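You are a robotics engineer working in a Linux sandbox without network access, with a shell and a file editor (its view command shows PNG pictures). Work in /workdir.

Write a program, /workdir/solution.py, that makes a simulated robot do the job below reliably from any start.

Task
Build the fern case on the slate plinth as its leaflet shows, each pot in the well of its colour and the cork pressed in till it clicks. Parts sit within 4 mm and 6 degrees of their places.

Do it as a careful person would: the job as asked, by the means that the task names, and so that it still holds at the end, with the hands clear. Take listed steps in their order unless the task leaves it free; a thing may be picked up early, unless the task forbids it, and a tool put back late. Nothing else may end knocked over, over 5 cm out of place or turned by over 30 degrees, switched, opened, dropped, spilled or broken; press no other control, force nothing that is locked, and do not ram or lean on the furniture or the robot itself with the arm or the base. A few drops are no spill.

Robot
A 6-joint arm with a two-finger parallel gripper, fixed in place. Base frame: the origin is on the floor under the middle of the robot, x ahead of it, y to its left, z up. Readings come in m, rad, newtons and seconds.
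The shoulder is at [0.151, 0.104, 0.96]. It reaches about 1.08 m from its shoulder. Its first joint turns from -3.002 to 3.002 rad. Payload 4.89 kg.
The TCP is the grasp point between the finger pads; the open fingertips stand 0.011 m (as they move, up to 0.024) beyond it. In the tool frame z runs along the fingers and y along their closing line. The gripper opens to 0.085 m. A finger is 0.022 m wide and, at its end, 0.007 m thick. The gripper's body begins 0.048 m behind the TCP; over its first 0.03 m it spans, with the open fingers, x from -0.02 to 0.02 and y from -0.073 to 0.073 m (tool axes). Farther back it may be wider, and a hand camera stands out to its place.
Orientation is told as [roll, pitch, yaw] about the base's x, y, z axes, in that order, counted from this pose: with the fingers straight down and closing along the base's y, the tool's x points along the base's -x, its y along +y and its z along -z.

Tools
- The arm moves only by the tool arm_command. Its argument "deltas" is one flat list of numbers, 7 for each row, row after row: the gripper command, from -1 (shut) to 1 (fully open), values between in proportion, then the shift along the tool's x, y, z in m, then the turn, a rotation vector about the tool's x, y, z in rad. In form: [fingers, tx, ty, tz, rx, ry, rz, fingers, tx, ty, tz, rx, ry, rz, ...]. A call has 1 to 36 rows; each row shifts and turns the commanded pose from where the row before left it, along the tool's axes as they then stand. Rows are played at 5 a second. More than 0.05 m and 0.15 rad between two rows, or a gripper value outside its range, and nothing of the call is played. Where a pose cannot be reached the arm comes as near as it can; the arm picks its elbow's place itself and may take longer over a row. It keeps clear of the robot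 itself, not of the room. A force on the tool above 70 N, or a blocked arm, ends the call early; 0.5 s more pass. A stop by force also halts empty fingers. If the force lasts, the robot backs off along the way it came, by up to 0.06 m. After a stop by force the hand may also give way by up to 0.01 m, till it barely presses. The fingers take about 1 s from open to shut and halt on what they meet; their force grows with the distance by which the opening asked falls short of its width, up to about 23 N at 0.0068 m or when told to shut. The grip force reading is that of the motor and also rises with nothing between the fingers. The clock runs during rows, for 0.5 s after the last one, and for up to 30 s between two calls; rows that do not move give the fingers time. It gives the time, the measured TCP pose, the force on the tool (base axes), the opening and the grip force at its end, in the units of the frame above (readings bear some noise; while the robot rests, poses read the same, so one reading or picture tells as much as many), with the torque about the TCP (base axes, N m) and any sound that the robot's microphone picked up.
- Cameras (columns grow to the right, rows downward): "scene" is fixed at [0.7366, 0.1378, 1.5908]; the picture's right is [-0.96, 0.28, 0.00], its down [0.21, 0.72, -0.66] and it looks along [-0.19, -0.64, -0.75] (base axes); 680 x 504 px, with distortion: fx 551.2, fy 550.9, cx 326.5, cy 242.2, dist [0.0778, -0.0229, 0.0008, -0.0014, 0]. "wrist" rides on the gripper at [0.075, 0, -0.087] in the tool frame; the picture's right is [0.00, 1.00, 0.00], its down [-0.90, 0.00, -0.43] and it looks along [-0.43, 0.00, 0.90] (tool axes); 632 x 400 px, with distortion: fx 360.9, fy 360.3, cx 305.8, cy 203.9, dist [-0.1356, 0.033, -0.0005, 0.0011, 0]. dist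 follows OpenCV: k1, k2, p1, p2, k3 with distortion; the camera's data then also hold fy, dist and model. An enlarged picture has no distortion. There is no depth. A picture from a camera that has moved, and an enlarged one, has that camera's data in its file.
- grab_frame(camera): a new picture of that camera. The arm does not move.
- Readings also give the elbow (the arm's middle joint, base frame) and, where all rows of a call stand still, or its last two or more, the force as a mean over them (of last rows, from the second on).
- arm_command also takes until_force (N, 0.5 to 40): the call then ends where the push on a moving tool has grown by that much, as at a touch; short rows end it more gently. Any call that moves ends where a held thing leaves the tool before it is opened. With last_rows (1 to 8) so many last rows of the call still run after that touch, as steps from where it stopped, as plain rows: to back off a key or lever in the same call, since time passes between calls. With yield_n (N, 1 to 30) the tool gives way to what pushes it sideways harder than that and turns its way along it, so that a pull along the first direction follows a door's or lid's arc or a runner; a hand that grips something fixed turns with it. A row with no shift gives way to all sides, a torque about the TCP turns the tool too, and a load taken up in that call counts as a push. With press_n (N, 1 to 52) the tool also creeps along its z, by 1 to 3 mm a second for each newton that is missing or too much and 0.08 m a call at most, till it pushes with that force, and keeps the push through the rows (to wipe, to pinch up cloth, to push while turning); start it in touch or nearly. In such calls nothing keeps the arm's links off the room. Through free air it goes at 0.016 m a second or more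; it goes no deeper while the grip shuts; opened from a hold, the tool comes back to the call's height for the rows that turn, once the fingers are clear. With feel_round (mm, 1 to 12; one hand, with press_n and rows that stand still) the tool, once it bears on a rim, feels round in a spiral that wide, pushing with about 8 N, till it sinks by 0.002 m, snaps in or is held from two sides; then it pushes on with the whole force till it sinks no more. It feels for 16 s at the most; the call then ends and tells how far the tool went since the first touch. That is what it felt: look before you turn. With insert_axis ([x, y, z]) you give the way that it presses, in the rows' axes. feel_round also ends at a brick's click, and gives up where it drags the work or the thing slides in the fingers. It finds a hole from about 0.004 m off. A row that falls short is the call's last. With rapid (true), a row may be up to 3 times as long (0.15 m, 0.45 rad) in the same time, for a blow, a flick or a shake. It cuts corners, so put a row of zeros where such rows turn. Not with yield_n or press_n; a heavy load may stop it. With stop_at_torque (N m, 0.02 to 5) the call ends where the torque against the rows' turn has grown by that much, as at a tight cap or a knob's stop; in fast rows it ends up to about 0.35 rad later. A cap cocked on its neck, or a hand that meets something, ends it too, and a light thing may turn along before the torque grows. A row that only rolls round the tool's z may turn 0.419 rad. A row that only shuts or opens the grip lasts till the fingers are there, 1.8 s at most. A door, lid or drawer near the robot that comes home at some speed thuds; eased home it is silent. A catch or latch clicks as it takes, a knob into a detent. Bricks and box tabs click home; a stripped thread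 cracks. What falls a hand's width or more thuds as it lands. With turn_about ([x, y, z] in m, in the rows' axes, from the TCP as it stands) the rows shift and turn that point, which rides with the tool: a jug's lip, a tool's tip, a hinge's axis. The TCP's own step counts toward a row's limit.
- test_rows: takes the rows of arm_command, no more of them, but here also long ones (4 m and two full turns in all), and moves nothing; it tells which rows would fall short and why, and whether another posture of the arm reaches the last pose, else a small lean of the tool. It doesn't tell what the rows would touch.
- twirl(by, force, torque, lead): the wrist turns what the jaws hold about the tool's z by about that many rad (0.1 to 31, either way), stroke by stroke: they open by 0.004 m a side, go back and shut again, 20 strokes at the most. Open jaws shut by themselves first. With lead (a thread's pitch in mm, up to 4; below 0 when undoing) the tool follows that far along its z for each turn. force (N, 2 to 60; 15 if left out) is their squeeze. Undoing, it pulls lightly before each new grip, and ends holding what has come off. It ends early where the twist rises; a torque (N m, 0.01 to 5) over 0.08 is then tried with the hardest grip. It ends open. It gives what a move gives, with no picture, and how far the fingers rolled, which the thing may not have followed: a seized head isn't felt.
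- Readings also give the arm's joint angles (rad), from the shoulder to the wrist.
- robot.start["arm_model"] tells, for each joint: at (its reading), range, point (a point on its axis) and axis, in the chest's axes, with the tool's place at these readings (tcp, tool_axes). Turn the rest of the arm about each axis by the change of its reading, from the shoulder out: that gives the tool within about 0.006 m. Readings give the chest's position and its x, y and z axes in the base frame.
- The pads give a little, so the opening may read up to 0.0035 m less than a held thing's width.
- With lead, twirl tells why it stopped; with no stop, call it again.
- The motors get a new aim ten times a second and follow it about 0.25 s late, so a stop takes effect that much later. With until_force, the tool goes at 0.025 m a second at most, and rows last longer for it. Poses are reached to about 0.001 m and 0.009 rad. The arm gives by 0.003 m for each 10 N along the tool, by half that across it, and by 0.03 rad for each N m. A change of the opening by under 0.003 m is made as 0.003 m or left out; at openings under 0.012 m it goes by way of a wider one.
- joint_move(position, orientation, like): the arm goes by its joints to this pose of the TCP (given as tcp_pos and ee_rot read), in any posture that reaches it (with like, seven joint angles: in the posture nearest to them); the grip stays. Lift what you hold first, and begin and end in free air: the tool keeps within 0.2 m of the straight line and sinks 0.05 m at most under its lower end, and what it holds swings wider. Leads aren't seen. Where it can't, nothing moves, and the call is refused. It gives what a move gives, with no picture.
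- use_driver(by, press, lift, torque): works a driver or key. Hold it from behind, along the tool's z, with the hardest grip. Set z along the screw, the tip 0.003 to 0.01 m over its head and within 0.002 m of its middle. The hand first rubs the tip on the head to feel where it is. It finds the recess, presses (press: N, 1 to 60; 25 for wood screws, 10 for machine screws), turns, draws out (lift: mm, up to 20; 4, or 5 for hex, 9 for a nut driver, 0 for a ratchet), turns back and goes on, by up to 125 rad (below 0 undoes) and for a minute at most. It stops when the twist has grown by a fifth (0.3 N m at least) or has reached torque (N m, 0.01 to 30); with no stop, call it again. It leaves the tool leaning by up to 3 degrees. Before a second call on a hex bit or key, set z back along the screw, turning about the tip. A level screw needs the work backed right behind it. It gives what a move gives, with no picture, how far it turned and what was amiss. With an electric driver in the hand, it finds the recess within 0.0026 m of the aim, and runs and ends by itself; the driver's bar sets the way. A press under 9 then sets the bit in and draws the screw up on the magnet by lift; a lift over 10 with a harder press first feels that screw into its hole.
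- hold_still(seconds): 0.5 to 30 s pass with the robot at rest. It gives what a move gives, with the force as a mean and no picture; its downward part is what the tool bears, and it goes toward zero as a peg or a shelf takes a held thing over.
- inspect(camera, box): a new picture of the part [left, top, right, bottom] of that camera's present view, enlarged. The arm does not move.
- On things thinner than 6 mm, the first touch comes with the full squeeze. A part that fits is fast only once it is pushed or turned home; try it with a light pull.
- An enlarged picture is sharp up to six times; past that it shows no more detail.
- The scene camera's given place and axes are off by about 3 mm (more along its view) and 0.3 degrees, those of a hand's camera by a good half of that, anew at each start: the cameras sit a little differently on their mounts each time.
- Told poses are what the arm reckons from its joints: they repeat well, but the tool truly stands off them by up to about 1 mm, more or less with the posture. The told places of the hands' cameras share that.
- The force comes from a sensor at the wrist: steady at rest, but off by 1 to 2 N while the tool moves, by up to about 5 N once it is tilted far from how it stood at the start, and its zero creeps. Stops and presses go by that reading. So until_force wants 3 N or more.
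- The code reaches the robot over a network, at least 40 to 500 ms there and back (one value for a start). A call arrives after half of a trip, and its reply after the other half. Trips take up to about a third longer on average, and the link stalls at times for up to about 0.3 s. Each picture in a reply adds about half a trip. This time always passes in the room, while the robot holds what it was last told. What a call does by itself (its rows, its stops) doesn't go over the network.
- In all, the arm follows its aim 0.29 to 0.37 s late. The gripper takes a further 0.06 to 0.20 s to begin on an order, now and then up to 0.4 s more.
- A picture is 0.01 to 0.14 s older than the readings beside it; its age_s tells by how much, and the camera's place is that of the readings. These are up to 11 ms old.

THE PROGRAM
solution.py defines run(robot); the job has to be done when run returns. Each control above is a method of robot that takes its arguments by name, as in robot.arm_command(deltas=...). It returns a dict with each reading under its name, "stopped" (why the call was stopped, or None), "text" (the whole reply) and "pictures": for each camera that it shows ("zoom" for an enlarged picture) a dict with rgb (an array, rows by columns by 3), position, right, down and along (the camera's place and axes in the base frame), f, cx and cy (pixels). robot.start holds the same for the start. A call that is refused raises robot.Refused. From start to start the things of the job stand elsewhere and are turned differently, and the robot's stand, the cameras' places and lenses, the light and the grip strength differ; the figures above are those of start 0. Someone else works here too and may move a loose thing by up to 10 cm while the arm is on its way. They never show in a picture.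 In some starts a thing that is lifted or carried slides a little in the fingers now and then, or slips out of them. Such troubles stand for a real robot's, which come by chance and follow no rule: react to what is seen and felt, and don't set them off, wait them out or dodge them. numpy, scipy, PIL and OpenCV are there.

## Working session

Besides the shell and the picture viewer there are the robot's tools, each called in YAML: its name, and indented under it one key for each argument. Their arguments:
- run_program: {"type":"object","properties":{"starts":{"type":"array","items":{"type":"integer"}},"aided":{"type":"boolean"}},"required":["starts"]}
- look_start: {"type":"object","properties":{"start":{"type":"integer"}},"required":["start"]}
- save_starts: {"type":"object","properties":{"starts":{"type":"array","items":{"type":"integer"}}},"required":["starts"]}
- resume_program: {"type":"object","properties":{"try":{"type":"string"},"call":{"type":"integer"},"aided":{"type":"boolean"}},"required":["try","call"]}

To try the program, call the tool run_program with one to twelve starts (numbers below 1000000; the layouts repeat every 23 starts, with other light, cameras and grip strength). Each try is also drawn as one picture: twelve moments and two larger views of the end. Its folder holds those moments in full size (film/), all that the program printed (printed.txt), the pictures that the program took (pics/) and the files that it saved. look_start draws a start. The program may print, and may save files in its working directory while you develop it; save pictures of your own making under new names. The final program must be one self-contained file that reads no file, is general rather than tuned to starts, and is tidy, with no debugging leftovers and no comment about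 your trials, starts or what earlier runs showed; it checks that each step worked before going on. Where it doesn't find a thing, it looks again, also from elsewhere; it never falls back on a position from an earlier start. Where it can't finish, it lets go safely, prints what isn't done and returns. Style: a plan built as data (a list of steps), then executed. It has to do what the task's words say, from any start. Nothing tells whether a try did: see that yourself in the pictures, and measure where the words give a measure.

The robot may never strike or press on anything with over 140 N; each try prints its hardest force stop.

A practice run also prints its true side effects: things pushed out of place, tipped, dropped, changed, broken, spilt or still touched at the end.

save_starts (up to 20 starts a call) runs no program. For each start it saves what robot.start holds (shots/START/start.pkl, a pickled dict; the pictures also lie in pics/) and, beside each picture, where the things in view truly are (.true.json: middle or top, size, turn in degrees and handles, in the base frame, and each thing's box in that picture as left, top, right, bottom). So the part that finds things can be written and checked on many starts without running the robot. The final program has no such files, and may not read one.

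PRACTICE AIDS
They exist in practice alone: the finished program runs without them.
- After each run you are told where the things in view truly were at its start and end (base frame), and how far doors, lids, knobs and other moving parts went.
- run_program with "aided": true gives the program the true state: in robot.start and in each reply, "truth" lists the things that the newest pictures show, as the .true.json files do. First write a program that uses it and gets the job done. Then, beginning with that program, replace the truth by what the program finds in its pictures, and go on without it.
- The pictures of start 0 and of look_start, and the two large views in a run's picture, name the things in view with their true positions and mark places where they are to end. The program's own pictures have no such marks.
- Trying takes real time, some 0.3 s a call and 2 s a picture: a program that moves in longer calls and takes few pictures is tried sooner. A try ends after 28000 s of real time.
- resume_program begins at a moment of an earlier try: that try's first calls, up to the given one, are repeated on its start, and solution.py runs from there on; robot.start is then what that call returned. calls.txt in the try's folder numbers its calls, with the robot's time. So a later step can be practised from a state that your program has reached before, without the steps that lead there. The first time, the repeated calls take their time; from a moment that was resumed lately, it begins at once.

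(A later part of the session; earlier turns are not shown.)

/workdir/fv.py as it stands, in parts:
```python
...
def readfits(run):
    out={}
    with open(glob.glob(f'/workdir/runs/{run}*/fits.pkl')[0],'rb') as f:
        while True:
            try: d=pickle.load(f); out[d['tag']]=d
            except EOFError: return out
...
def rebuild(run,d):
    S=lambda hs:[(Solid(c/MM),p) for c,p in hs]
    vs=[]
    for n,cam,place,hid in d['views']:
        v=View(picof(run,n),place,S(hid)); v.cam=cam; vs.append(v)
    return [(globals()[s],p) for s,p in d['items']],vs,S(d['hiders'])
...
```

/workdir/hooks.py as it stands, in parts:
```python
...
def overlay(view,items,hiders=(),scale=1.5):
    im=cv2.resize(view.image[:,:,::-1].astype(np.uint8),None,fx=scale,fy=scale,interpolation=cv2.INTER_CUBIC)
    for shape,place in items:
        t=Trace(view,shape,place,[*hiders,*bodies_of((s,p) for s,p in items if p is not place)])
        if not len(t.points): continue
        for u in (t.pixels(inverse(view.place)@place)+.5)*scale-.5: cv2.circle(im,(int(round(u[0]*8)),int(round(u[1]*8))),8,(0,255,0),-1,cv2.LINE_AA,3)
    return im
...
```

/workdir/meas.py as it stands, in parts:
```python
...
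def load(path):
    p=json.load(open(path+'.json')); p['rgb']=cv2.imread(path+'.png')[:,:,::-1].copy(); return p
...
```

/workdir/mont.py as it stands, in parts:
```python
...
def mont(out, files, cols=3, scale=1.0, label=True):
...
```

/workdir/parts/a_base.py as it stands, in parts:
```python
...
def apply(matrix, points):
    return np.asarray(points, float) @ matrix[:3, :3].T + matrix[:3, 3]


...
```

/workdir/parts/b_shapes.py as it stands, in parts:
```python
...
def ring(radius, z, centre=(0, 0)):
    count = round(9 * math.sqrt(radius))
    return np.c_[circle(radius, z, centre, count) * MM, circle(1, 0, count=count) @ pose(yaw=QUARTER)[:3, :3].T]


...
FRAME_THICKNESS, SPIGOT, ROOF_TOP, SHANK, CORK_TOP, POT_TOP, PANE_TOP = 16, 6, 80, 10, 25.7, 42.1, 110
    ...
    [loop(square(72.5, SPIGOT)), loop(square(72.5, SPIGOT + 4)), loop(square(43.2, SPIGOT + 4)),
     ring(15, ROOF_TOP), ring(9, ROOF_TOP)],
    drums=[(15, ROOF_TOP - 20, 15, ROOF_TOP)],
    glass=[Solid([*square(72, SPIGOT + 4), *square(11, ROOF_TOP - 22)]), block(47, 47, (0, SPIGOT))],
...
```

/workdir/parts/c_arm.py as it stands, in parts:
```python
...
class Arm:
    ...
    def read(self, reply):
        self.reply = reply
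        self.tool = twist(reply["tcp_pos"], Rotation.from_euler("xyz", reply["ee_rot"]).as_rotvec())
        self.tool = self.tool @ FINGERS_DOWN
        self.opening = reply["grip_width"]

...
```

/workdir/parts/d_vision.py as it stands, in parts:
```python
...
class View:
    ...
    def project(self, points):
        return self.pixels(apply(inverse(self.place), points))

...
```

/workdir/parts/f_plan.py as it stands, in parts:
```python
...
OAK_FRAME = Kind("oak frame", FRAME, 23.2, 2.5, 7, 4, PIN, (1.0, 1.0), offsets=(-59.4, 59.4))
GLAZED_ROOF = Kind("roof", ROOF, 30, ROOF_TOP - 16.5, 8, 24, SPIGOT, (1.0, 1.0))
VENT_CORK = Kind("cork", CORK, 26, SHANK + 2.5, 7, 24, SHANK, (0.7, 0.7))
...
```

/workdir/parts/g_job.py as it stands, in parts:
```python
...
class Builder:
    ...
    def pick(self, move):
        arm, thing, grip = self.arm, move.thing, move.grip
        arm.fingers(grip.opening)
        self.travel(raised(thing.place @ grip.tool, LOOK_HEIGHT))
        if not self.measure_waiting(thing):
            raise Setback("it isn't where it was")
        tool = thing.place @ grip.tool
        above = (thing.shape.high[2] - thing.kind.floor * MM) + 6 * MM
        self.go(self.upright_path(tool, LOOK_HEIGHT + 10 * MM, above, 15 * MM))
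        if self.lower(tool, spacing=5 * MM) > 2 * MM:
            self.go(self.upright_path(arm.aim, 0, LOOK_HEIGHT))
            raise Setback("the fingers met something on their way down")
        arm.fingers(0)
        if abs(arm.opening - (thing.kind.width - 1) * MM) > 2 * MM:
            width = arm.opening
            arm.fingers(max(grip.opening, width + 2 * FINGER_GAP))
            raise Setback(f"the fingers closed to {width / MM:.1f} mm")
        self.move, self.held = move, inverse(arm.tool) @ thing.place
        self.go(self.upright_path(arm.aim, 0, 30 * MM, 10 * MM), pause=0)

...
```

```bash
cd /workdir && grep -E "carry_out|= (choose|line_up|insert|measure_seated)|SETBACK" runs/010*/log.txt | cut -c1-150; awk '/carry_out roof/{f=1} f' runs/010*/log.txt | cut -c1-170 | head -30
```

```text
> carry_out fern pot
  = choose az 90 lean 0 off 0 cost 0.0
  = line_up [ 0.21  0.32 13.6 ]
  = insert above 0.9
  = measure_seated (0.06 -0.51 0.35 | -0.22 0.16 0.03) 0.4 mm 0.3 deg
> carry_out nerve plant pot
  = choose az 105 lean 0 off 0 cost 0.1
  = line_up [ 0.09  0.07 14.01]
  = insert above 0.7
  = measure_seated (0.36 -0.64 0.13 | -0.56 -0.13 0.05) 0.3 mm 0.6 deg
> carry_out moss pot
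  = choose az 135 lean 0 off 0 cost 0.1
  = line_up [ 0.95  0.11 13.48]
  = insert above 0.6
  = measure_seated (0.70 -0.35 0.34 | -0.21 0.02 0.18) 0.7 mm 0.3 deg
> carry_out front left post
  = choose az 270 lean 0 off 0 cost 0.2
  = line_up [ 0.52  0.18 20.39]
  = insert above 0.9
  = measure_seated (-0.19 0.21 0.42 | -0.04 0.07 -0.07) 0.5 mm 0.1 deg
> carry_out front right post
  = choose az 180 lean 0 off 0 cost 0.1
  = line_up [ 0.11  0.2  20.23]
  = insert above 0.8
  = measure_seated (0.45 0.45 0.45 | 0.10 0.02 0.01) 0.6 mm 0.1 deg
> carry_out back right post
  = choose az 90 lean 0 off 0 cost 0.0
  = line_up [ 0.22  0.17 20.72]
  = insert above 0.4
  = measure_seated (0.07 -0.17 0.17 | 0.04 -0.09 0.01) 0.3 mm 0.1 deg
> carry_out back left post
  = choose az 0 lean 0 off 0 cost 0.1
  = line_up [ 0.35  0.24 20.42]
  = insert above 0.4
  = measure_seated (0.20 -0.08 0.29 | -0.01 0.01 -0.04) 0.4 mm 0.1 deg
> carry_out back pane
  = choose az 0 lean 0 off 0 cost 0.1
  = line_up [1.1000e-01 2.8000e-01 1.1551e+02]
  = insert above 1.1
  = measure_seated (1.27 1.32 2.01 | 0.12 0.06 0.19) 2.4 mm 0.2 deg
> carry_out left pane
  = choose az 0 lean 0 off 0 cost 0.1
  = line_up [  0.24   0.3  115.72]
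  = insert above 1.3
  = measure_seated (0.77 0.53 0.93 | 0.25 -0.04 -0.07) 1.1 mm 0.3 deg
> carry_out front pane
  = choose az 0 lean 0 off 0 cost 0.1
  = line_up [  0.17   0.19 115.95]
  = insert above 0.5
  = measure_seated (1.37 -0.19 0.55 | 0.10 0.15 -0.20) 1.6 mm 0.3 deg
> carry_out right pane
  = choose az 0 lean 0 off 0 cost 0.0
  = line_up [4.0000e-02 3.8000e-01 1.1493e+02]
  = insert above 1.1
  = measure_seated (-0.45 1.40 1.10 | 0.23 -0.03 0.12) 1.6 mm 0.2 deg
> carry_out oak frame
  = choose az 90 lean 0 off 59 cost 0.0
  = line_up [ 0.65  0.45 15.76]
  = insert above -0.3
  = measure_seated (0.24 -0.27 -0.09 | -0.09 0.08 0.09) 0.4 mm 0.1 deg
> carry_out roof
  = choose az 75 lean 0 off 0 cost 0.0
SETBACK the fingers closed to 33.2 mm
> carry_out roof
  = choose az 75 lean 0 off 0 cost 0.0
SETBACK the fingers closed to 33.2 mm
> carry_out roof
> choose roof
  = choose az 75 lean 0 off 0 cost 0.0
> pick 
 c270 arm n1  t450 p[0.6595, -0.4408, 0.9827] r[-0.012, 0.007, -0.304] F[0.7, -0.1, -0.6] T[0.03, 0.1, -0.01] w0.0424  
 c271 arm n12  t454 p[0.5158, -0.7157, 0.8968] r[0.004, 0.004, -1.309] F[0.7, -0.3, -0.7] T[0.03, 0.1, 0.01] w0.0424  
   fit252 measure_waiting ROOF x1 v[272] (-0.58 0.98 0.00 | 0.00 0.00 -0.44) sup 0.78 n 208
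 c273 arm n5  t456 p[0.5155, -0.7178, 0.8503] r[-0.003, 0.007, -1.316] F[0.5, 0.0, -0.6] T[-0.01, 0.08, 0.01] w0.0424  
> lower 
 c274 arm n5 {'until_force': 6.0} t458 p[0.5153, -0.7177, 0.8277] r[-0.003, 0.007, -1.316] F[0.6, 0.2, -0.5] T[-0.02, 0.08, 0.02] w0.0424  
  = lower -0.4
 c275 arm n1  t459 p[0.5153, -0.7176, 0.8276] r[-0.003, 0.007, -1.316] F[0.5, -0.2, -0.5] T[-0.01, 0.13, 0.02] w0.0332  
 c276 arm n1  t461 p[0.5154, -0.7176, 0.8276] r[-0.003, 0.007, -1.316] F[0.8, -0.2, -0.4] T[0.03, 0.12, 0.01] w0.0448  
SETBACK the fingers closed to 33.2 mm
> carry_out roof
> choose roof
  = choose az 75 lean 0 off 0 cost 0.0
> pick 
 c278 arm n1  t463 p[0.5154, -0.7176, 0.8276] r[-0.003, 0.007, -1.316] F[0.8, 0.2, -0.3] T[-0.03, 0.11, 0.0] w0.0421  
 c279 arm n9  t466 p[0.5135, -0.7172, 0.8979] r[-0.003, 0.002, -1.307] F[0.5, 0.2, 0.0] T[-0.04, 0.08, 0.01] w0.0421  
   fit253 measure_waiting ROOF x1 v[280] (-0.72 1.25 0.00 | 0.00 0.00 -0.32) sup 0.78 n 210
 c281 arm n5  t469 p[0.5149, -0.7175, 0.8498] r[0.002, 0.002, -1.316] F[0.3, 0.2, -0.4] T[-0.04, 0.06, 0.02] w0.0421  
> lower 
 c282 arm n5 {'until_force': 6.0} t470 p[0.5152, -0.7178, 0.8277] r[0.002, 0.002, -1.316] F[0.5, 0.2, 0.0] T[-0.03, 0.08, 0.01] w0.0421  
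  = lower -0.4
 c283 arm n1  t473 p[0.5152, -0.7178, 0.828] r[0.002, 0.002, -1.316] F[0.5, 0.5, 0.0] T[-0.15, 0.07, 0.03] w0.0332  
 c284 arm n1  t474 p[0.5153, -0.7178, 0.828] r[0.002, 0.002, -1.316] F[0.3, 0.3, -0.1] T[-0.04, 0.06, 0.02] w0.0448  
SETBACK the fingers closed to 33.2 mm
```

View /workdir/runs/010_start0/film.png

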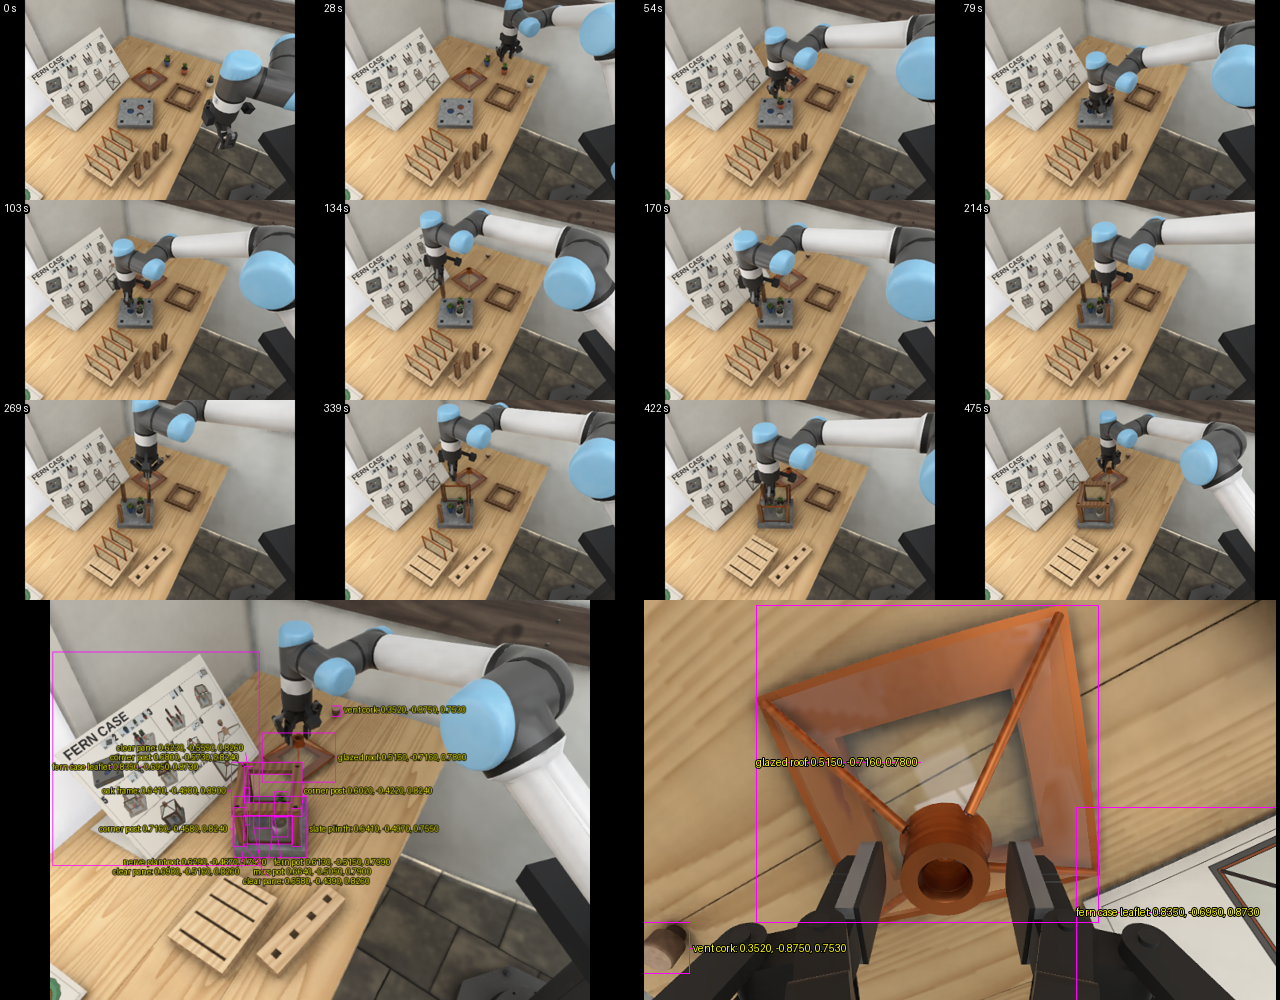

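```bash
cd /workdir && cat > tmp/t8.py <<'E'
import sys; sys.argv=['x']; __name__='m'
exec(open('/workdir/fv.py').read())
F=readfits('010'); d=F[253]; items,vs,hid=rebuild('010',d); v=vs[0]; T=d['motion']@items[0][1]
def crop(v,T,r=130,s=3,ov=True):
    im=overlay(v,[(ROOF,T)] if ov else [],s); c=(v.project(apply(T,[[0,0,.065]]))[0]*s).astype(int); r=int(r*s)
    return im[max(0,c[1]-r):c[1]+r,max(0,c[0]-r):c[0]+r]
mont('tmp/f.png',[crop(v,T,60,6),crop(v,T,60,6,False)],2)
E
python3 tmp/t8.py; python3 - <<'E'
import json,glob
for f in glob.glob('/workdir/shots/0/*scene*.true.json')+glob.glob('/workdir/shots/0/pics/*scene*.true.json'):
    d=json.load(open(f))
    for t in (d if isinstance(d,list) else d.get('things',d)):
        if 'roof' in str(t) or 'cork' in str(t): print(t)
E
grep -h -i "roof" runs/00[1-6]*/printed.txt | cut -c1-200 | head; grep -h "w 0.0[23]" runs/00[1-6]*/printed.txt | cut -c1-180 | head -20
```

```text
{'name': 'glazed roof', 'centre': [0.516, -0.716, 0.78], 'size': [0.144, 0.144, 0.08], 'yaw': -150.0, 'tilt': 0, 'foot_top_z': [0.74, 0.82], 'box': [267, 168, 359, 232]}
{'name': 'vent cork', 'centre': [0.352, -0.875, 0.753], 'size': [0.026, 0.026, 0.026], 'yaw': -35.0, 'tilt': 0, 'foot_top_z': [0.74, 0.765], 'box': [354, 133, 366, 145]}
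[{'name': 'slate plinth', 'centre': [0.641, -0.497, 0.755], 'size': [0.16, 0.16, 0.031], 'yaw': 73.0, 'tilt': 0, 'foot_top_z': [0.74, 0.771]}, {'name': 'fern pot', 'centre': [0.314, -0.705, 0.778], 's
{'name': 'glazed roof', 'centre': [0.516, -0.716, 0.78], 'size': [0.144, 0.144, 0.08], 'yaw': -150.0, 'tilt': 0, 'foot_top_z': [0.74, 0.82]}
{'name': 'glazed roof', 'centre': [0.516, -0.716, 0.78], 'size': [0.144, 0.144, 0.08], 'yaw': -150.0, 'tilt': 0, 'foot_top_z': [0.74, 0.82]}
cmd [ 0.5777 -0.2734  0.99  ] [ 0.002 -0.003 -1.021] -> [0.5777, -0.2736, 0.9897] [0.0, -0.002, -1.021] F [0.2, 0.3, 0.0] T [-0.04, 0.03, -0.02] w 0.0251 0.1 None pics [] t 65.3 re
cmd [ 0.7368 -0.3408  1.    ] [ 0.     0.    -0.855] -> [0.7377, -0.3403, 0.9986] [-0.003, 0.002, -0.857] F [0.1, 0.0, -0.4] T [0.0, 0.0, 0.01] w 0.0251 0.0 None pics [] t 67.2 rea
cmd [ 0.7368 -0.3408  0.9   ] [-0.003  0.002 -0.857] -> [0.7362, -0.3411, 0.9008] [-0.002, 0.0, -0.857] F [0.4, 0.3, 0.0] T [-0.05, 0.06, 0.0] w 0.0251 0.1 None pics [] t 68.7 real
cmd [ 0.7368 -0.3408  0.85  ] [-0.002  0.    -0.857] -> [0.7371, -0.3408, 0.8499] [-0.002, 0.0, -0.857] F [0.2, 0.8, 0.1] T [-0.13, 0.04, 0.0] w 0.0251 0.1 None pics [] t 70.0 real
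cmd [ 0.7368 -0.3408  0.85  ] [-0.002  0.    -0.857] -> [0.737, -0.3408, 0.8501] [-0.002, -0.002, -0.857] F [-0.2, 0.7, 0.1] T [-0.1, -0.03, 0.01] w 0.0251 0.0 None pics [] t 71.1 
cmd [ 0.737  -0.3402  0.8502] [ 0.     0.    -0.853] -> [0.737, -0.3403, 0.8502] [0.0, 0.0, -0.853] F [-0.2, 0.2, 0.5] T [-0.04, -0.04, 0.01] w 0.0248 0.1 None pics [] t 98.1 real 
cmd [ 0.7368 -0.3408  0.97  ] [ 0.     0.    -0.853] -> [0.7364, -0.3415, 0.9701] [0.0, -0.001, -0.853] F [0.1, 0.3, -0.4] T [-0.06, 0.03, -0.01] w 0.0248 0.1 None pics [] t 99.6 r
cmd [ 0.429  -0.4982  0.7672] [ 0.002  0.002 -0.81 ] -> [0.4283, -0.4984, 0.7673] [0.002, 0.002, -0.81] F [0.5, 0.5, -0.2] T [-0.13, 0.11, -0.05] w 0.0227 23.0 None pics [] t 110.8
cmd [ 0.4287 -0.498   0.817 ] [ 0.002  0.002 -0.81 ] -> [0.4283, -0.498, 0.8169] [0.004, 0.004, -0.81] F [0.1, 0.6, -1.6] T [-0.04, -0.04, 0.0] w 0.0227 22.1 None pics [] t 112.7 r
cmd [ 0.4287 -0.498   0.763 ] [ 0.004  0.004 -0.81 ] -> [0.4281, -0.4978, 0.7673] [0.002, 0.002, -0.81] F [-0.3, 0.6, 3.5] T [0.32, 0.09, -0.01] w 0.0227 22.5 stopped in row 14: th
cmd [ 0.5164 -0.7164  0.8222] [-0.003  0.007 -1.044] -> [0.5163, -0.7164, 0.8223] [-0.003, 0.007, -1.045] F [0.8, -0.1, -0.2] T [0.04, 0.1, 0.02] w 0.0335 22.9 None pics [] t 134.2
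cmd [ 0.516 -0.716  0.872] [-0.003  0.007 -1.044] -> [0.516, -0.7152, 0.8722] [-0.003, 0.007, -1.044] F [0.5, -0.1, -2.8] T [0.02, 0.08, 0.01] w 0.0335 22.7 None pics [] t 136.1 re
cmd [ 0.516 -0.716  0.972] [-0.003  0.007 -1.044] -> [0.516, -0.7156, 0.9718] [-0.003, 0.009, -1.044] F [0.9, 0.8, -2.6] T [-0.14, 0.12, 0.01] w 0.0335 23.4 None pics [] t 139.8 re
cmd [ 0.55 -0.45  1.1 ] [-0.003  0.009 -1.044] -> [0.5501, -0.4501, 1.0991] [-0.003, 0.007, -1.045] F [0.3, 0.4, -2.4] T [-0.04, 0.04, 0.01] w 0.0335 22.9 None pics [] t 142.3 real
cmd [ 0.5501 -0.4501  1.0991] [ 1.000e-03  1.000e+00 -1.569e+00] -> [0.5505, -0.4509, 1.099] [0.04, 0.906, -1.505] F [0.4, -0.5, -1.2] T [-0.01, -0.02, 0.14] w 0.0332 23.1 None pic
cmd [ 0.5505 -0.4509  1.099 ] [ 0.    0.   -1.05] -> [0.55, -0.4488, 1.0991] [0.0, 0.012, -1.045] F [0.2, 0.3, -2.1] T [-0.01, 0.08, 0.02] w 0.0332 22.9 None pics [] t 148.9 real 1
cmd [ 0.516 -0.716  0.972] [ 0.     0.012 -1.045] -> [0.5158, -0.7166, 0.9725] [0.005, 0.009, -1.046] F [0.1, 0.1, -1.8] T [0.01, 0.03, 0.03] w 0.0332 22.6 None pics [] t 151.4 rea
cmd [ 0.516 -0.716  0.852] [ 0.005  0.009 -1.046] -> [0.5161, -0.7165, 0.8511] [0.005, 0.007, -1.046] F [0.0, 0.7, -2.2] T [-0.06, 0.0, 0.02] w 0.0332 22.6 None pics [] t 153.1 rea
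cmd [ 0.516 -0.716  0.818] [ 0.005  0.007 -1.046] -> [0.5157, -0.716, 0.8255] [0.007, 0.007, -1.045] F [0.0, -0.5, 0.2] T [0.03, 0.03, 0.02] w 0.0327 23.2 stopped in row 9: the for
```

View /workdir/tmp/f.png

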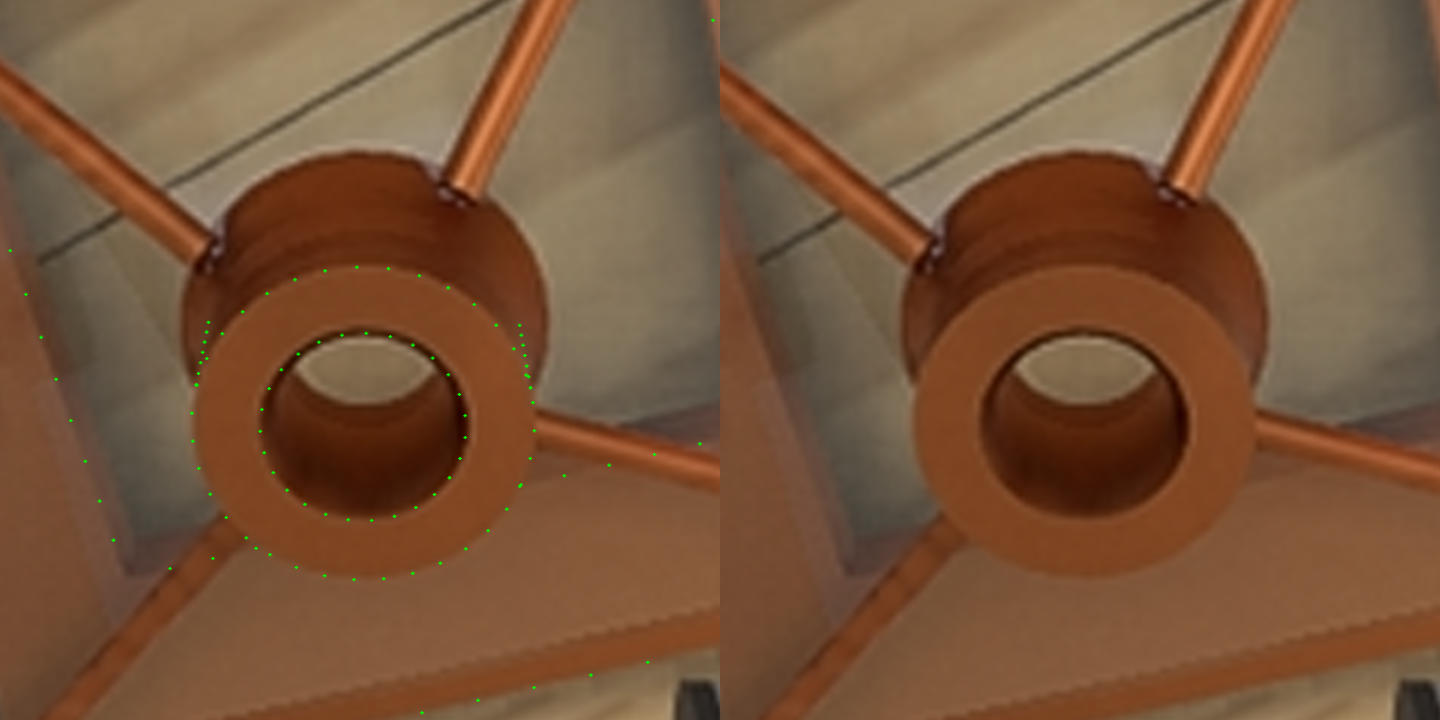

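```bash
cd /workdir && python3 - <<'E'
s=open('parts/b_shapes.py').read()
s=s.replace("drums=[(15, ROOF_TOP - 20, 15, ROOF_TOP)],","drums=[(15, ROOF_TOP - 11, 15, ROOF_TOP), (17.3, ROOF_TOP - 19, 15.3, ROOF_TOP - 11)],")
s=s.replace("ring(15, ROOF_TOP), ring(9, ROOF_TOP)]","ring(15, ROOF_TOP), ring(9.2, ROOF_TOP)]")
open('parts/b_shapes.py','w').write(s)
s=open('parts/f_plan.py').read()
s=s.replace('ROOF, 30, ROOF_TOP - 16.5, 8,','ROOF, 34, ROOF_TOP - 15, 8,')
open('parts/f_plan.py','w').write(s)
s=open('parts/g_job.py').read()
s=s.replace("if abs(arm.opening - (thing.kind.width - 1) * MM) > 2 * MM:","if not 0.8 < arm.opening / (thing.kind.width * MM) < 1.25:")
open('parts/g_job.py','w').write(s)
E
```

```text
(no output)
```

run_program:
  starts: [1,2,3,4]
  aided: true

```text
start 1: the program ran to its end; ended at 369 s after 256 calls; force stops 0; side effects: none; picture: runs/011_start1/film.png
truly, at the start (base frame, m): slate plinth middle [0.639, -0.291, 0.755], turned 63.0 degrees; fern pot middle [0.772, -0.365, 0.778], turned 139.0 degrees; nerve plant pot middle [0.357, -0.51, 0.778], turned -74.0 degrees; moss pot middle [0.329, -0.604, 0.769], turned -177.0 degrees; corner post middle [0.834, -0.059, 0.819], turned -49.0 degrees; corner post middle [0.796, -0.092, 0.819], turned -139.0 degrees; corner post middle [0.758, -0.125, 0.819], turned -139.0 degrees; corner post middle [0.721, -0.158, 0.819], turned 131.0 degrees; clear pane middle [0.92, -0.171, 0.803], turned -53.0 degrees; clear pane middle [0.885, -0.198, 0.803], turned -53.0 degrees; clear pane middle [0.85, -0.225, 0.803], turned -53.0 degrees; clear pane middle [0.815, -0.252, 0.803], turned -53.0 degrees; oak frame middle [0.441, -0.423, 0.748], turned 128.0 degrees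; glazed roof middle [0.615, -0.567, 0.78], turned -68.0 degrees; vent cork middle [0.481, -0.707, 0.753], turned -71.0 degrees
truly, at the end (base frame, m): slate plinth middle [0.639, -0.291, 0.755], turned 63.0 degrees; fern pot middle [0.608, -0.304, 0.799], turned 138.0 degrees; nerve plant pot middle [0.631, -0.258, 0.799], turned -102.0 degrees; moss pot middle [0.661, -0.302, 0.79], turned -129.0 degrees; corner post middle [0.559, -0.316, 0.824], turned -27.0 degrees; corner post middle [0.72, -0.265, 0.824], turned 153.0 degrees; corner post middle [0.613, -0.21, 0.824], turned -116.0 degrees; corner post middle [0.665, -0.371, 0.824], turned 63.0 degrees; clear pane middle [0.668, -0.238, 0.826], turned -27.0 degrees; clear pane middle [0.692, -0.318, 0.826], turned -117.0 degrees; clear pane middle [0.612, -0.343, 0.826], turned -27.0 degrees; clear pane middle [0.586, -0.264, 0.826], turned -117.0 degrees; oak frame middle [0.64, -0.291, 0.89], turned 153.0 degrees; glazed roof middle [0.615, -0.565, 0.78], turned -67.0 degrees; vent cork middle [0.481, -0.707, 0.753], turned -71.0 degrees; fern case leaflet middle [0.858, -0.631, 0.873], turned -136.0 degrees
[1, 1, 1, 4, 4, 1, 1, 1]
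ok fern pot
ok nerve plant pot
ok moss pot
ok front left post
ok front right post
ok back right post
ok back left post
ok back pane
ok left pane
ok front pane
ok right pane
ok oak frame
roof the arm was stopped in row 5: the held thing left the tool; the commanded pose is now the measured one

start 2: the program ran to its end; ended at 373 s after 205 calls; force stops 0; side effects: none; picture: runs/011_start2/film.png
truly, at the start (base frame, m): slate plinth middle [0.723, -0.487, 0.755], turned 57.0 degrees; fern pot middle [0.27, -0.66, 0.778], turned -141.0 degrees; nerve plant pot middle [0.384, -0.804, 0.778], turned 74.0 degrees; moss pot middle [0.437, -0.743, 0.769], turned -163.0 degrees; corner post middle [0.747, -0.238, 0.819], turned -45.0 degrees; corner post middle [0.711, -0.273, 0.819], turned -135.0 degrees; corner post middle [0.676, -0.308, 0.819], turned -135.0 degrees; corner post middle [0.64, -0.343, 0.819], turned 135.0 degrees; clear pane middle [0.937, -0.272, 0.803], turned -29.0 degrees; clear pane middle [0.915, -0.31, 0.803], turned -29.0 degrees; clear pane middle [0.894, -0.349, 0.803], turned -29.0 degrees; clear pane middle [0.872, -0.387, 0.803], turned -29.0 degrees; oak frame middle [0.405, -0.538, 0.748], turned 112.0 degrees; glazed roof middle [0.562, -0.677, 0.78], turned -133.0 degrees; vent cork middle [0.587, -0.831, 0.753], turned 77.0 degrees
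truly, at the end (base frame, m): slate plinth middle [0.723, -0.487, 0.755], turned 57.0 degrees; fern pot middle [0.692, -0.496, 0.799], turned -108.0 degrees; nerve plant pot middle [0.72, -0.455, 0.799], turned 41.0 degrees; moss pot middle [0.745, -0.501, 0.79], turned -123.0 degrees; corner post middle [0.64, -0.504, 0.824], turned -34.0 degrees; corner post middle [0.806, -0.47, 0.824], turned 147.0 degrees; corner post middle [0.706, -0.404, 0.824], turned -123.0 degrees; corner post middle [0.74, -0.57, 0.824], turned 57.0 degrees; clear pane middle [0.937, -0.272, 0.803], turned -29.0 degrees; clear pane middle [0.915, -0.31, 0.803], turned -29.0 degrees; clear pane middle [0.691, -0.538, 0.826], turned -33.0 degrees; clear pane middle [0.673, -0.453, 0.826], turned -123.0 degrees; oak frame middle [0.405, -0.538, 0.748], turned 112.0 degrees; glazed roof middle [0.562, -0.677, 0.78], turned -133.0 degrees; vent cork middle [0.587, -0.831, 0.753], turned 77.0 degrees; fern case leaflet middle [0.852, -0.702, 0.873], turned -132.0 degrees
[1, 1, 1, 4, 4, 1, 1, 1]
ok fern pot
ok nerve plant pot
ok moss pot
ok front left post
ok front right post
ok back right post
ok back left post
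ok back pane
ok left pane
front pane no grip is free and within reach
front pane no grip is free and within reach

start 3: the program ran to its end; ended at 567 s after 315 calls; force stops 0; side effects: none; picture: runs/011_start3/film.png
truly, at the start (base frame, m): slate plinth middle [0.616, -0.348, 0.755], turned 153.0 degrees; fern pot middle [0.391, -0.694, 0.778], turned 91.0 degrees; nerve plant pot middle [0.305, -0.521, 0.778], turned 43.0 degrees; moss pot middle [0.219, -0.595, 0.769], turned -85.0 degrees; corner post middle [0.689, -0.058, 0.819], turned -50.0 degrees; corner post middle [0.651, -0.091, 0.819], turned -140.0 degrees; corner post middle [0.613, -0.123, 0.819], turned -140.0 degrees; corner post middle [0.574, -0.155, 0.819], turned 130.0 degrees; clear pane middle [0.805, -0.147, 0.803], turned -45.0 degrees; clear pane middle [0.774, -0.178, 0.803], turned -45.0 degrees; clear pane middle [0.742, -0.209, 0.803], turned -45.0 degrees; clear pane middle [0.711, -0.24, 0.803], turned -45.0 degrees; oak frame middle [0.367, -0.38, 0.748], turned -136.0 degrees; glazed roof middle [0.492, -0.528, 0.78], turned -141.0 degrees; vent cork middle [0.579, -0.702, 0.753], turned 13.0 degrees
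truly, at the end (base frame, m): slate plinth middle [0.616, -0.348, 0.755], turned 153.0 degrees; fern pot middle [0.629, -0.377, 0.799], turned 124.0 degrees; nerve plant pot middle [0.584, -0.354, 0.799], turned 78.0 degrees; moss pot middle [0.627, -0.325, 0.79], turned -117.0 degrees; corner post middle [0.59, -0.267, 0.824], turned -117.0 degrees; corner post middle [0.697, -0.321, 0.824], turned 153.0 degrees; corner post middle [0.643, -0.428, 0.824], turned 63.0 degrees; corner post middle [0.535, -0.374, 0.824], turned -27.0 degrees; clear pane middle [0.588, -0.401, 0.826], turned -27.0 degrees; clear pane middle [0.67, -0.374, 0.826], turned -117.0 degrees; clear pane middle [0.644, -0.295, 0.826], turned -27.0 degrees; clear pane middle [0.563, -0.32, 0.826], turned -117.0 degrees; oak frame middle [0.616, -0.348, 0.89], turned -117.0 degrees; glazed roof middle [0.616, -0.347, 0.938], turned -103.0 degrees; vent cork middle [0.616, -0.348, 0.981], turned 34.0 degrees; fern case leaflet middle [0.801, -0.55, 0.873], turned -126.0 degrees
[1, 1, 1, 4, 4, 1, 1, 1]
ok fern pot
ok nerve plant pot
ok moss pot
ok front left post
ok front right post
ok back right post
ok back left post
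ok back pane
ok left pane
ok front pane
ok right pane
ok oak frame
ok roof
cork it sits 2.5 mm and 0.6 degrees off
cork it sits 5.8 mm and 0.6 degrees off

start 4: the program ran to its end; ended at 394 s after 241 calls; force stops 0; side effects: none; picture: runs/011_start4/film.png
truly, at the start (base frame, m): slate plinth middle [0.494, -0.384, 0.755], turned -40.0 degrees; fern pot middle [0.229, -0.679, 0.778], turned 128.0 degrees; nerve plant pot middle [0.147, -0.637, 0.778], turned 152.0 degrees; moss pot middle [0.598, -0.541, 0.769], turned -4.0 degrees; corner post middle [0.705, -0.151, 0.819], turned -45.0 degrees; corner post middle [0.67, -0.186, 0.819], turned -135.0 degrees; corner post middle [0.635, -0.222, 0.819], turned -135.0 degrees; corner post middle [0.6, -0.257, 0.819], turned 135.0 degrees; clear pane middle [0.878, -0.308, 0.803], turned -62.0 degrees; clear pane middle [0.84, -0.329, 0.803], turned -62.0 degrees; clear pane middle [0.801, -0.35, 0.803], turned -62.0 degrees; clear pane middle [0.762, -0.371, 0.803], turned -62.0 degrees; oak frame middle [0.365, -0.556, 0.748], turned -107.0 degrees; glazed roof middle [0.433, -0.899, 0.78], turned 22.0 degrees; vent cork middle [0.518, -0.683, 0.753], turned -82.0 degrees
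truly, at the end (base frame, m): slate plinth middle [0.494, -0.384, 0.755], turned -40.0 degrees; fern pot middle [0.488, -0.352, 0.799], turned 156.0 degrees; nerve plant pot middle [0.528, -0.384, 0.799], turned -175.0 degrees; moss pot middle [0.478, -0.403, 0.79], turned -85.0 degrees; corner post middle [0.488, -0.3, 0.824], turned -131.0 degrees; corner post middle [0.579, -0.378, 0.824], turned 140.0 degrees; corner post middle [0.41, -0.391, 0.824], turned -41.0 degrees; corner post middle [0.501, -0.469, 0.824], turned 50.0 degrees; clear pane middle [0.533, -0.339, 0.826], turned -40.0 degrees; clear pane middle [0.449, -0.346, 0.826], turned -131.0 degrees; clear pane middle [0.455, -0.43, 0.826], turned -41.0 degrees; clear pane middle [0.81, -0.347, 0.768], turned -62.0 degrees; oak frame middle [0.365, -0.556, 0.748], turned -107.0 degrees; glazed roof middle [0.433, -0.899, 0.78], turned 22.0 degrees; vent cork middle [0.518, -0.683, 0.753], turned -82.0 degrees; pane holder middle [0.82, -0.34, 0.753], turned -152.0 degrees
[1, 1, 1, 4, 4, 1, 1, 1]
ok fern pot
ok nerve plant pot
ok moss pot
ok front left post
ok front right post
ok back right post
ok back left post
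ok back pane
ok left pane
ok front pane
right pane the arm was stopped in row 4: the held thing left the tool; the commanded pose is now the measured one
```

```bash
cd /workdir && for s in 1 4; do tail -12 runs/011_start$s/log.txt | cut -c1-220; echo; done; awk '/carry_out roof/{f=1} f' runs/011_start3/log.txt | grep -v look_at | cut -c1-260 | head -90
```

```text
 c249 arm n1  t358 p[0.6645, -0.2368, 0.9838] r[-0.014, -0.014, -0.475] F[0.0, -0.1, -0.1] T[-0.01, 0.01, -0.01] w0.0464  
 c250 arm n13  t362 p[0.6142, -0.5664, 0.8986] r[-0.003, 0.0, -1.189] F[0.4, 0.2, 0.4] T[-0.05, 0.06, 0.0] w0.0460  
   fit210 measure_waiting ROOF x1 v[251] (0.37 -1.03 0.00 | 0.00 0.00 0.23) sup 0.78 n 204
 c252 arm n5  t364 p[0.6144, -0.5663, 0.8499] r[0.0, 0.007, -1.18] F[-0.3, -0.1, 0.1] T[-0.01, -0.04, -0.01] w0.0460  
> lower 
 c253 arm n5 {'until_force': 6.0} t365 p[0.6146, -0.5662, 0.8293] r[0.0, 0.007, -1.18] F[-0.3, -0.2, -0.1] T[0.02, -0.04, 0.0] w0.0460  
  = lower 0.1
 c254 arm n1  t367 p[0.6146, -0.5662, 0.8295] r[0.0, 0.007, -1.18] F[-0.5, -0.5, 0.2] T[0.0, 0.06, -0.01] w0.0319  
 c255 arm n3  t368 p[0.6145, -0.5661, 0.8592] r[0.0, 0.007, -1.18] F[0.0, 0.3, -1.8] T[-0.06, 0.0, -0.01] w0.0319  
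> insert roof 
 c256 arm n16  t369 p[0.6145, -0.5667, 0.9677] r[0.001, 0.002, -1.18] F[-0.1, 0.2, -0.1] T[-0.06, 0.0, -0.03] w0.0000 stopped in row 5: the held thing left the tool; the commanded pose is now the measured one {'stopped i
SETBACK the arm was stopped in row 5: the held thing left the tool; the commanded pose is now the measured one

 c234 arm n1  t382 p[0.4564, -0.4303, 0.9444] r[-0.007, 0.004, -0.707] F[-0.2, 0.5, 0.2] T[-0.06, -0.03, 0.0] w0.0147  
 c235 arm n12  t385 p[0.7613, -0.3708, 0.9215] r[-0.002, -0.003, -1.079] F[0.5, 0.7, 0.8] T[-0.11, 0.09, 0.02] w0.0147  
   fit206 measure_waiting PANE x1 v[236] (0.68 1.13 0.00 | 0.00 0.00 0.49) sup 0.89 n 115
 c237 arm n4  t387 p[0.7621, -0.3727, 0.8877] r[-0.002, -0.003, -1.079] F[0.0, 0.1, 0.7] T[-0.01, 0.01, 0.01] w0.0147  
> lower 
 c238 arm n8 {'until_force': 6.0} t390 p[0.7617, -0.3725, 0.8496] r[-0.002, -0.005, -1.079] F[0.0, 1.2, 0.6] T[-0.17, 0.0, 0.01] w0.0147  
  = lower -1.2
 c239 arm n1  t391 p[0.762, -0.3723, 0.8498] r[0.005, 0.002, -1.077] F[-0.4, 1.6, 0.7] T[-0.19, -0.15, 0.04] w0.0032  
 c240 arm n3  t393 p[0.7619, -0.3722, 0.8797] r[0.005, 0.002, -1.079] F[-0.1, 1.1, -0.8] T[-0.17, 0.01, 0.01] w0.0032  
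> insert right pane 
 c241 arm n18  t394 p[0.7619, -0.3721, 0.9914] r[0.005, 0.002, -1.079] F[0.2, 0.4, -0.3] T[-0.07, 0.03, -0.01] w0.0000 stopped in row 4: the held thing left the tool; the commanded pose is now the measured one {'stopped 
SETBACK the arm was stopped in row 4: the held thing left the tool; the commanded pose is now the measured one

> carry_out roof
> choose roof
  = choose az 75 lean 0 off 0 cost 0.0
> pick 
 c258 arm n1  t465 p[0.6425, -0.2948, 0.9791] r[-0.005, -0.002, -0.47] F[-0.7, 0.3, 0.2] T[-0.04, -0.1, -0.01] w0.0463  
 c259 arm n11  t468 p[0.4917, -0.5278, 0.8981] r[0.004, 0.002, -1.157] F[0.2, 0.5, 0.5] T[-0.06, 0.04, 0.01] w0.0463  
   fit230 measure_waiting ROOF x1 v[260] (0.48 -0.93 0.00 | 0.00 0.00 -0.06) sup 0.79 n 207
 c261 arm n5  t470 p[0.4921, -0.528, 0.8493] r[-0.003, -0.002, -1.149] F[-0.2, 0.0, 0.5] T[0.01, -0.03, 0.0] w0.0463  
> lower 
 c262 arm n5 {'until_force': 6.0} t472 p[0.4922, -0.5282, 0.8284] r[-0.003, -0.002, -1.149] F[0.0, -0.3, 0.5] T[0.04, 0.01, 0.0] w0.0463  
  = lower -0.6
 c263 arm n1  t474 p[0.4921, -0.5281, 0.8284] r[-0.003, -0.002, -1.149] F[-0.2, -0.4, 0.8] T[0.0, 0.01, 0.01] w0.0331  
 c264 arm n3  t475 p[0.4919, -0.5277, 0.8581] r[-0.003, -0.002, -1.149] F[0.0, 0.1, -1.3] T[-0.01, -0.01, -0.02] w0.0331  
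> insert roof 
 c265 arm n15  t479 p[0.6172, -0.3463, 1.0107] r[-0.007, 0.0, -0.722] F[0.0, -0.3, -1.8] T[0.05, -0.01, 0.01] w0.0331  
> measure_held roof
   fit233 measure_held FRAME x1 v[266, 267] (0.24 0.01 -0.05 | 0.14 0.12 0.15) sup 0.69 n 228
   fit234 measure_held ROOF x1 v[266, 267] (0.59 1.56 -0.06 | -0.04 -0.48 0.02) sup 0.73 n 359
   fit235 measure_held ROOF x1 v[266, 267] (0.59 1.56 -0.06 | -0.04 -0.48 0.02) sup 0.73 n 359
  = measure_held grip (-0.34 0.85 0.51 | 0.13 -0.36 -0.20) goal (-1.61 0.81 30.43 | 0.23 -0.35 0.20)
> line_up roof 
 c268 arm n2 {'until_force': 6.0} t483 p[0.6158, -0.3486, 0.9892] r[0.002, 0.005, -0.723] F[-0.4, 0.6, -1.4] T[-0.07, -0.06, 0.0] w0.0331  
> measure_held roof
   fit238 measure_held FRAME x1 v[269, 270] (0.36 0.04 0.17 | 0.01 -0.14 0.04) sup 0.75 n 127
   fit239 measure_held ROOF x1 v[269, 270] (0.14 0.07 -0.20 | -0.01 0.14 0.01) sup 0.74 n 357
   fit240 measure_held ROOF x1 v[269, 270] (0.15 0.07 -0.20 | -0.01 0.14 0.02) sup 0.74 n 357
  = measure_held grip (-0.20 0.92 0.31 | 0.12 -0.23 -0.19) goal (-0.42 0.05 9.12 | -0.01 0.20 0.25)
  = line_up [0.64 0.37 9.38]
> lower 
 c271 arm n4 {'until_force': 6.0} t486 p[0.6159, -0.3484, 0.9785] r[0.002, 0.003, -0.723] F[-0.4, 0.7, 3.1] T[-0.01, -0.02, 0.01] w0.0331  
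  = lower 1.7
  = insert above -2.3
> release
 c272 arm n1  t488 p[0.6158, -0.3484, 0.9787] r[0.002, 0.005, -0.723] F[-0.3, 0.2, 0.6] T[-0.01, -0.02, 0.0] w0.0456  
 c273 arm n5  t490 p[0.6159, -0.3486, 1.0459] r[0.002, 0.005, -0.723] F[-0.3, 0.5, 0.0] T[-0.07, -0.05, -0.01] w0.0456  
> measure_seated  
   fit243 measure_seated ROOF x1 v[274, 275] (0.23 -0.66 0.13 | 0.01 -0.31 -0.00) sup 0.71 n 411
  = measure_seated (0.32 0.73 -2.13 | 0.12 -0.10 0.11) 2.2 mm 0.2 deg
> carry_out cork
> choose cork
  = choose az 285 lean 0 off 0 cost 1.1
> pick 
 c276 arm n1  t496 p[0.6159, -0.3486, 1.0459] r[0.002, 0.005, -0.723] F[-0.2, 0.5, -0.1] T[-0.07, -0.04, -0.01] w0.0377  
 c277 arm n18  t501 p[0.5788, -0.7027, 0.8474] r[-0.002, -0.002, -1.08] F[0.2, -0.1, 0.7] T[0.01, 0.03, 0.0] w0.0377  
   fit244 measure_waiting CORK x1 v[278] (-0.49 1.25 0.00 | 0.00 0.00 -0.00) sup 0.83 n 90
 c279 arm n6  t504 p[0.5794, -0.7009, 0.7949] r[-0.002, 0.0, -1.08] F[-0.5, -0.1, 0.7] T[0.03, -0.07, 0.02] w0.0377  
> lower 
 c280 arm n4 {'until_force': 6.0} t506 p[0.5789, -0.7013, 0.7777] r[0.002, -0.002, -1.082] F[-0.7, -0.5, 1.3] T[0.02, -0.08, -0.03] w0.0377  
  = lower 0.5
 c281 arm n1  t507 p[0.5791, -0.7014, 0.7766] r[0.002, -0.002, -1.082] F[0.0, 0.1, 0.4] T[0.0, -0.01, 0.01] w0.0257  
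 c282 arm n3  t509 p[0.5791, -0.701, 0.8067] r[0.002, -0.002, -1.082] F[-0.6, 0.2, -0.4] T[-0.02, -0.08, 0.0] w0.0257  
> insert cork 
 c283 arm n21  t514 p[0.6181, -0.3472, 1.0334] r[0.002, -0.007, -0.995] F[-0.4, -0.3, 0.4] T[0.05, -0.08, 0.0] w0.0257  
> measure_held cork
   fit247 measure_held ROOF x1 v[284, 285] (0.02 0.01 -0.02 | -0.02 -0.04 0.05) sup 0.72 n 347
   fit248 measure_held CORK x1 v[284, 285] (1.19 1.36 -0.59 | -0.11 -0.05 0.00) sup 0.70 n 116
   fit249 measure_held CORK x1 v[284, 285] (1.22 1.37 -0.61 | -0.44 -0.07 -0.00) sup 0.71 n 119
  = measure_held grip (0.30 0.80 -0.01 | -0.23 0.06 -0.01) goal (2.17 -0.89 34.73 | -0.34 0.11 -0.28)
> line_up cork 
 c286 arm n2 {'until_force': 6.0} t518 p[0.6156, -0.3477, 1.0123] r[0.009, 0.0, -0.986] F[-0.3, -0.5, 0.8] T[0.07, -0.03, 0.01] w0.0257  
> measure_held cork
   fit252 measure_held ROOF x1 v[287, 288] (0.00 -0.02 -0.00 | 0.01 -0.02 0.02) sup 0.66 n 337
   fit253 measure_held CORK x1 v[287, 288] (-0.07 0.10 -0.03 | -0.24 -0.01 -0.00) sup 0.68 n 117
   fit254 measure_held CORK x1 v[287, 288] (-0.05 0.09 -0.05 | -0.49 -0.02 -0.00) sup 0.68 n 117
  = measure_held grip (0.23 0.90 -0.05 | -0.47 0.05 -0.01) goal (0.17 0.06 13.69 | -0.01 0.03 0.25)
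  = line_up [ 0.12  0.39 13.7 ]
> lower 
 c289 arm n5 {'until_force': 6.0} t521 p[0.6157, -0.3478, 0.9977] r[0.007, -0.002, -0.986] F[-0.2, 0.1, 1.2] T[-0.02, -0.04, 0.01] w0.0257 stopped in row 5: the force on the tool changed by as much as was asked; the commanded pose now lies on the ro {'stopped 
  = lower 2.5
  = insert above -1.6
> lower 
 c290 arm n13 {'until_force': 30} t524 p[0.6161, -0.3484, 0.9936] r[0.002, -0.003, -0.988] F[0.2, 0.1, 2.9] T[-0.13, 0.03, -0.01] w0.0252 stopped in row 12: the force on the tool changed by as much as was asked; the commanded pose now lies on the r {'heard': '
  = lower 20.9
> release
 c291 arm n1  t526 p[0.616, -0.3477, 0.9931] r[0.009, 0.002, -0.988] F[0.0, 0.1, -0.1] T[-0.01, -0.01, -0.01] w0.0379  
 c292 arm n5  t528 p[0.6157, -0.3486, 1.0631] r[0.009, 0.002, -0.988] F[0.4, -0.2, 0.2] T[0.03, 0.05, 0.0] w0.0379  
> measure_seated  
   fit257 measure_seated CORK x1 v[293, 294] (-1.08 1.16 3.24 | -0.05 0.17 0.00) sup 0.82 n 150
  = measure_seated (-0.04 -0.46 -2.48 | -0.26 0.48 0.19) 2.5 mm 0.6 deg
SETBACK it sits 2.5 mm and 0.6 degrees off
> carry_out cork
> choose cork
  = choose az 270 lean 0 off 0 cost 2.8
> pick 
 c296 arm n1  t540 p[0.6157, -0.3487, 1.0631] r[0.009, 0.002, -0.988] F[0.5, 0.0, 0.1] T[0.01, 0.06, 0.0] w0.0379  
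 c297 arm n3  t541 p[0.6171, -0.3483, 1.0672] r[-0.005, 0.002, -1.22] F[0.0, 0.1, 0.5] T[-0.01, -0.01, 0.0] w0.0379  
   fit258 measure_waiting CORK x1 v[298] (0.07 0.42 -0.00 | 0.00 0.00 -0.00) sup 0.89 n 75
 c299 arm n6  t544 p[0.6167, -0.3477, 1.0146] r[-0.004, 0.002, -1.22] F[-0.3, -0.1, 1.0] T[0.02, -0.04, 0.0] w0.0379  
> lower 
 c300 arm n4 {'until_force': 6.0} t546 p[0.6167, -0.3478, 0.9961] r[-0.005, 0.002, -1.22] F[-0.5, 0.1, 0.5] T[-0.01, -0.06, 0.0] w0.0379  
```

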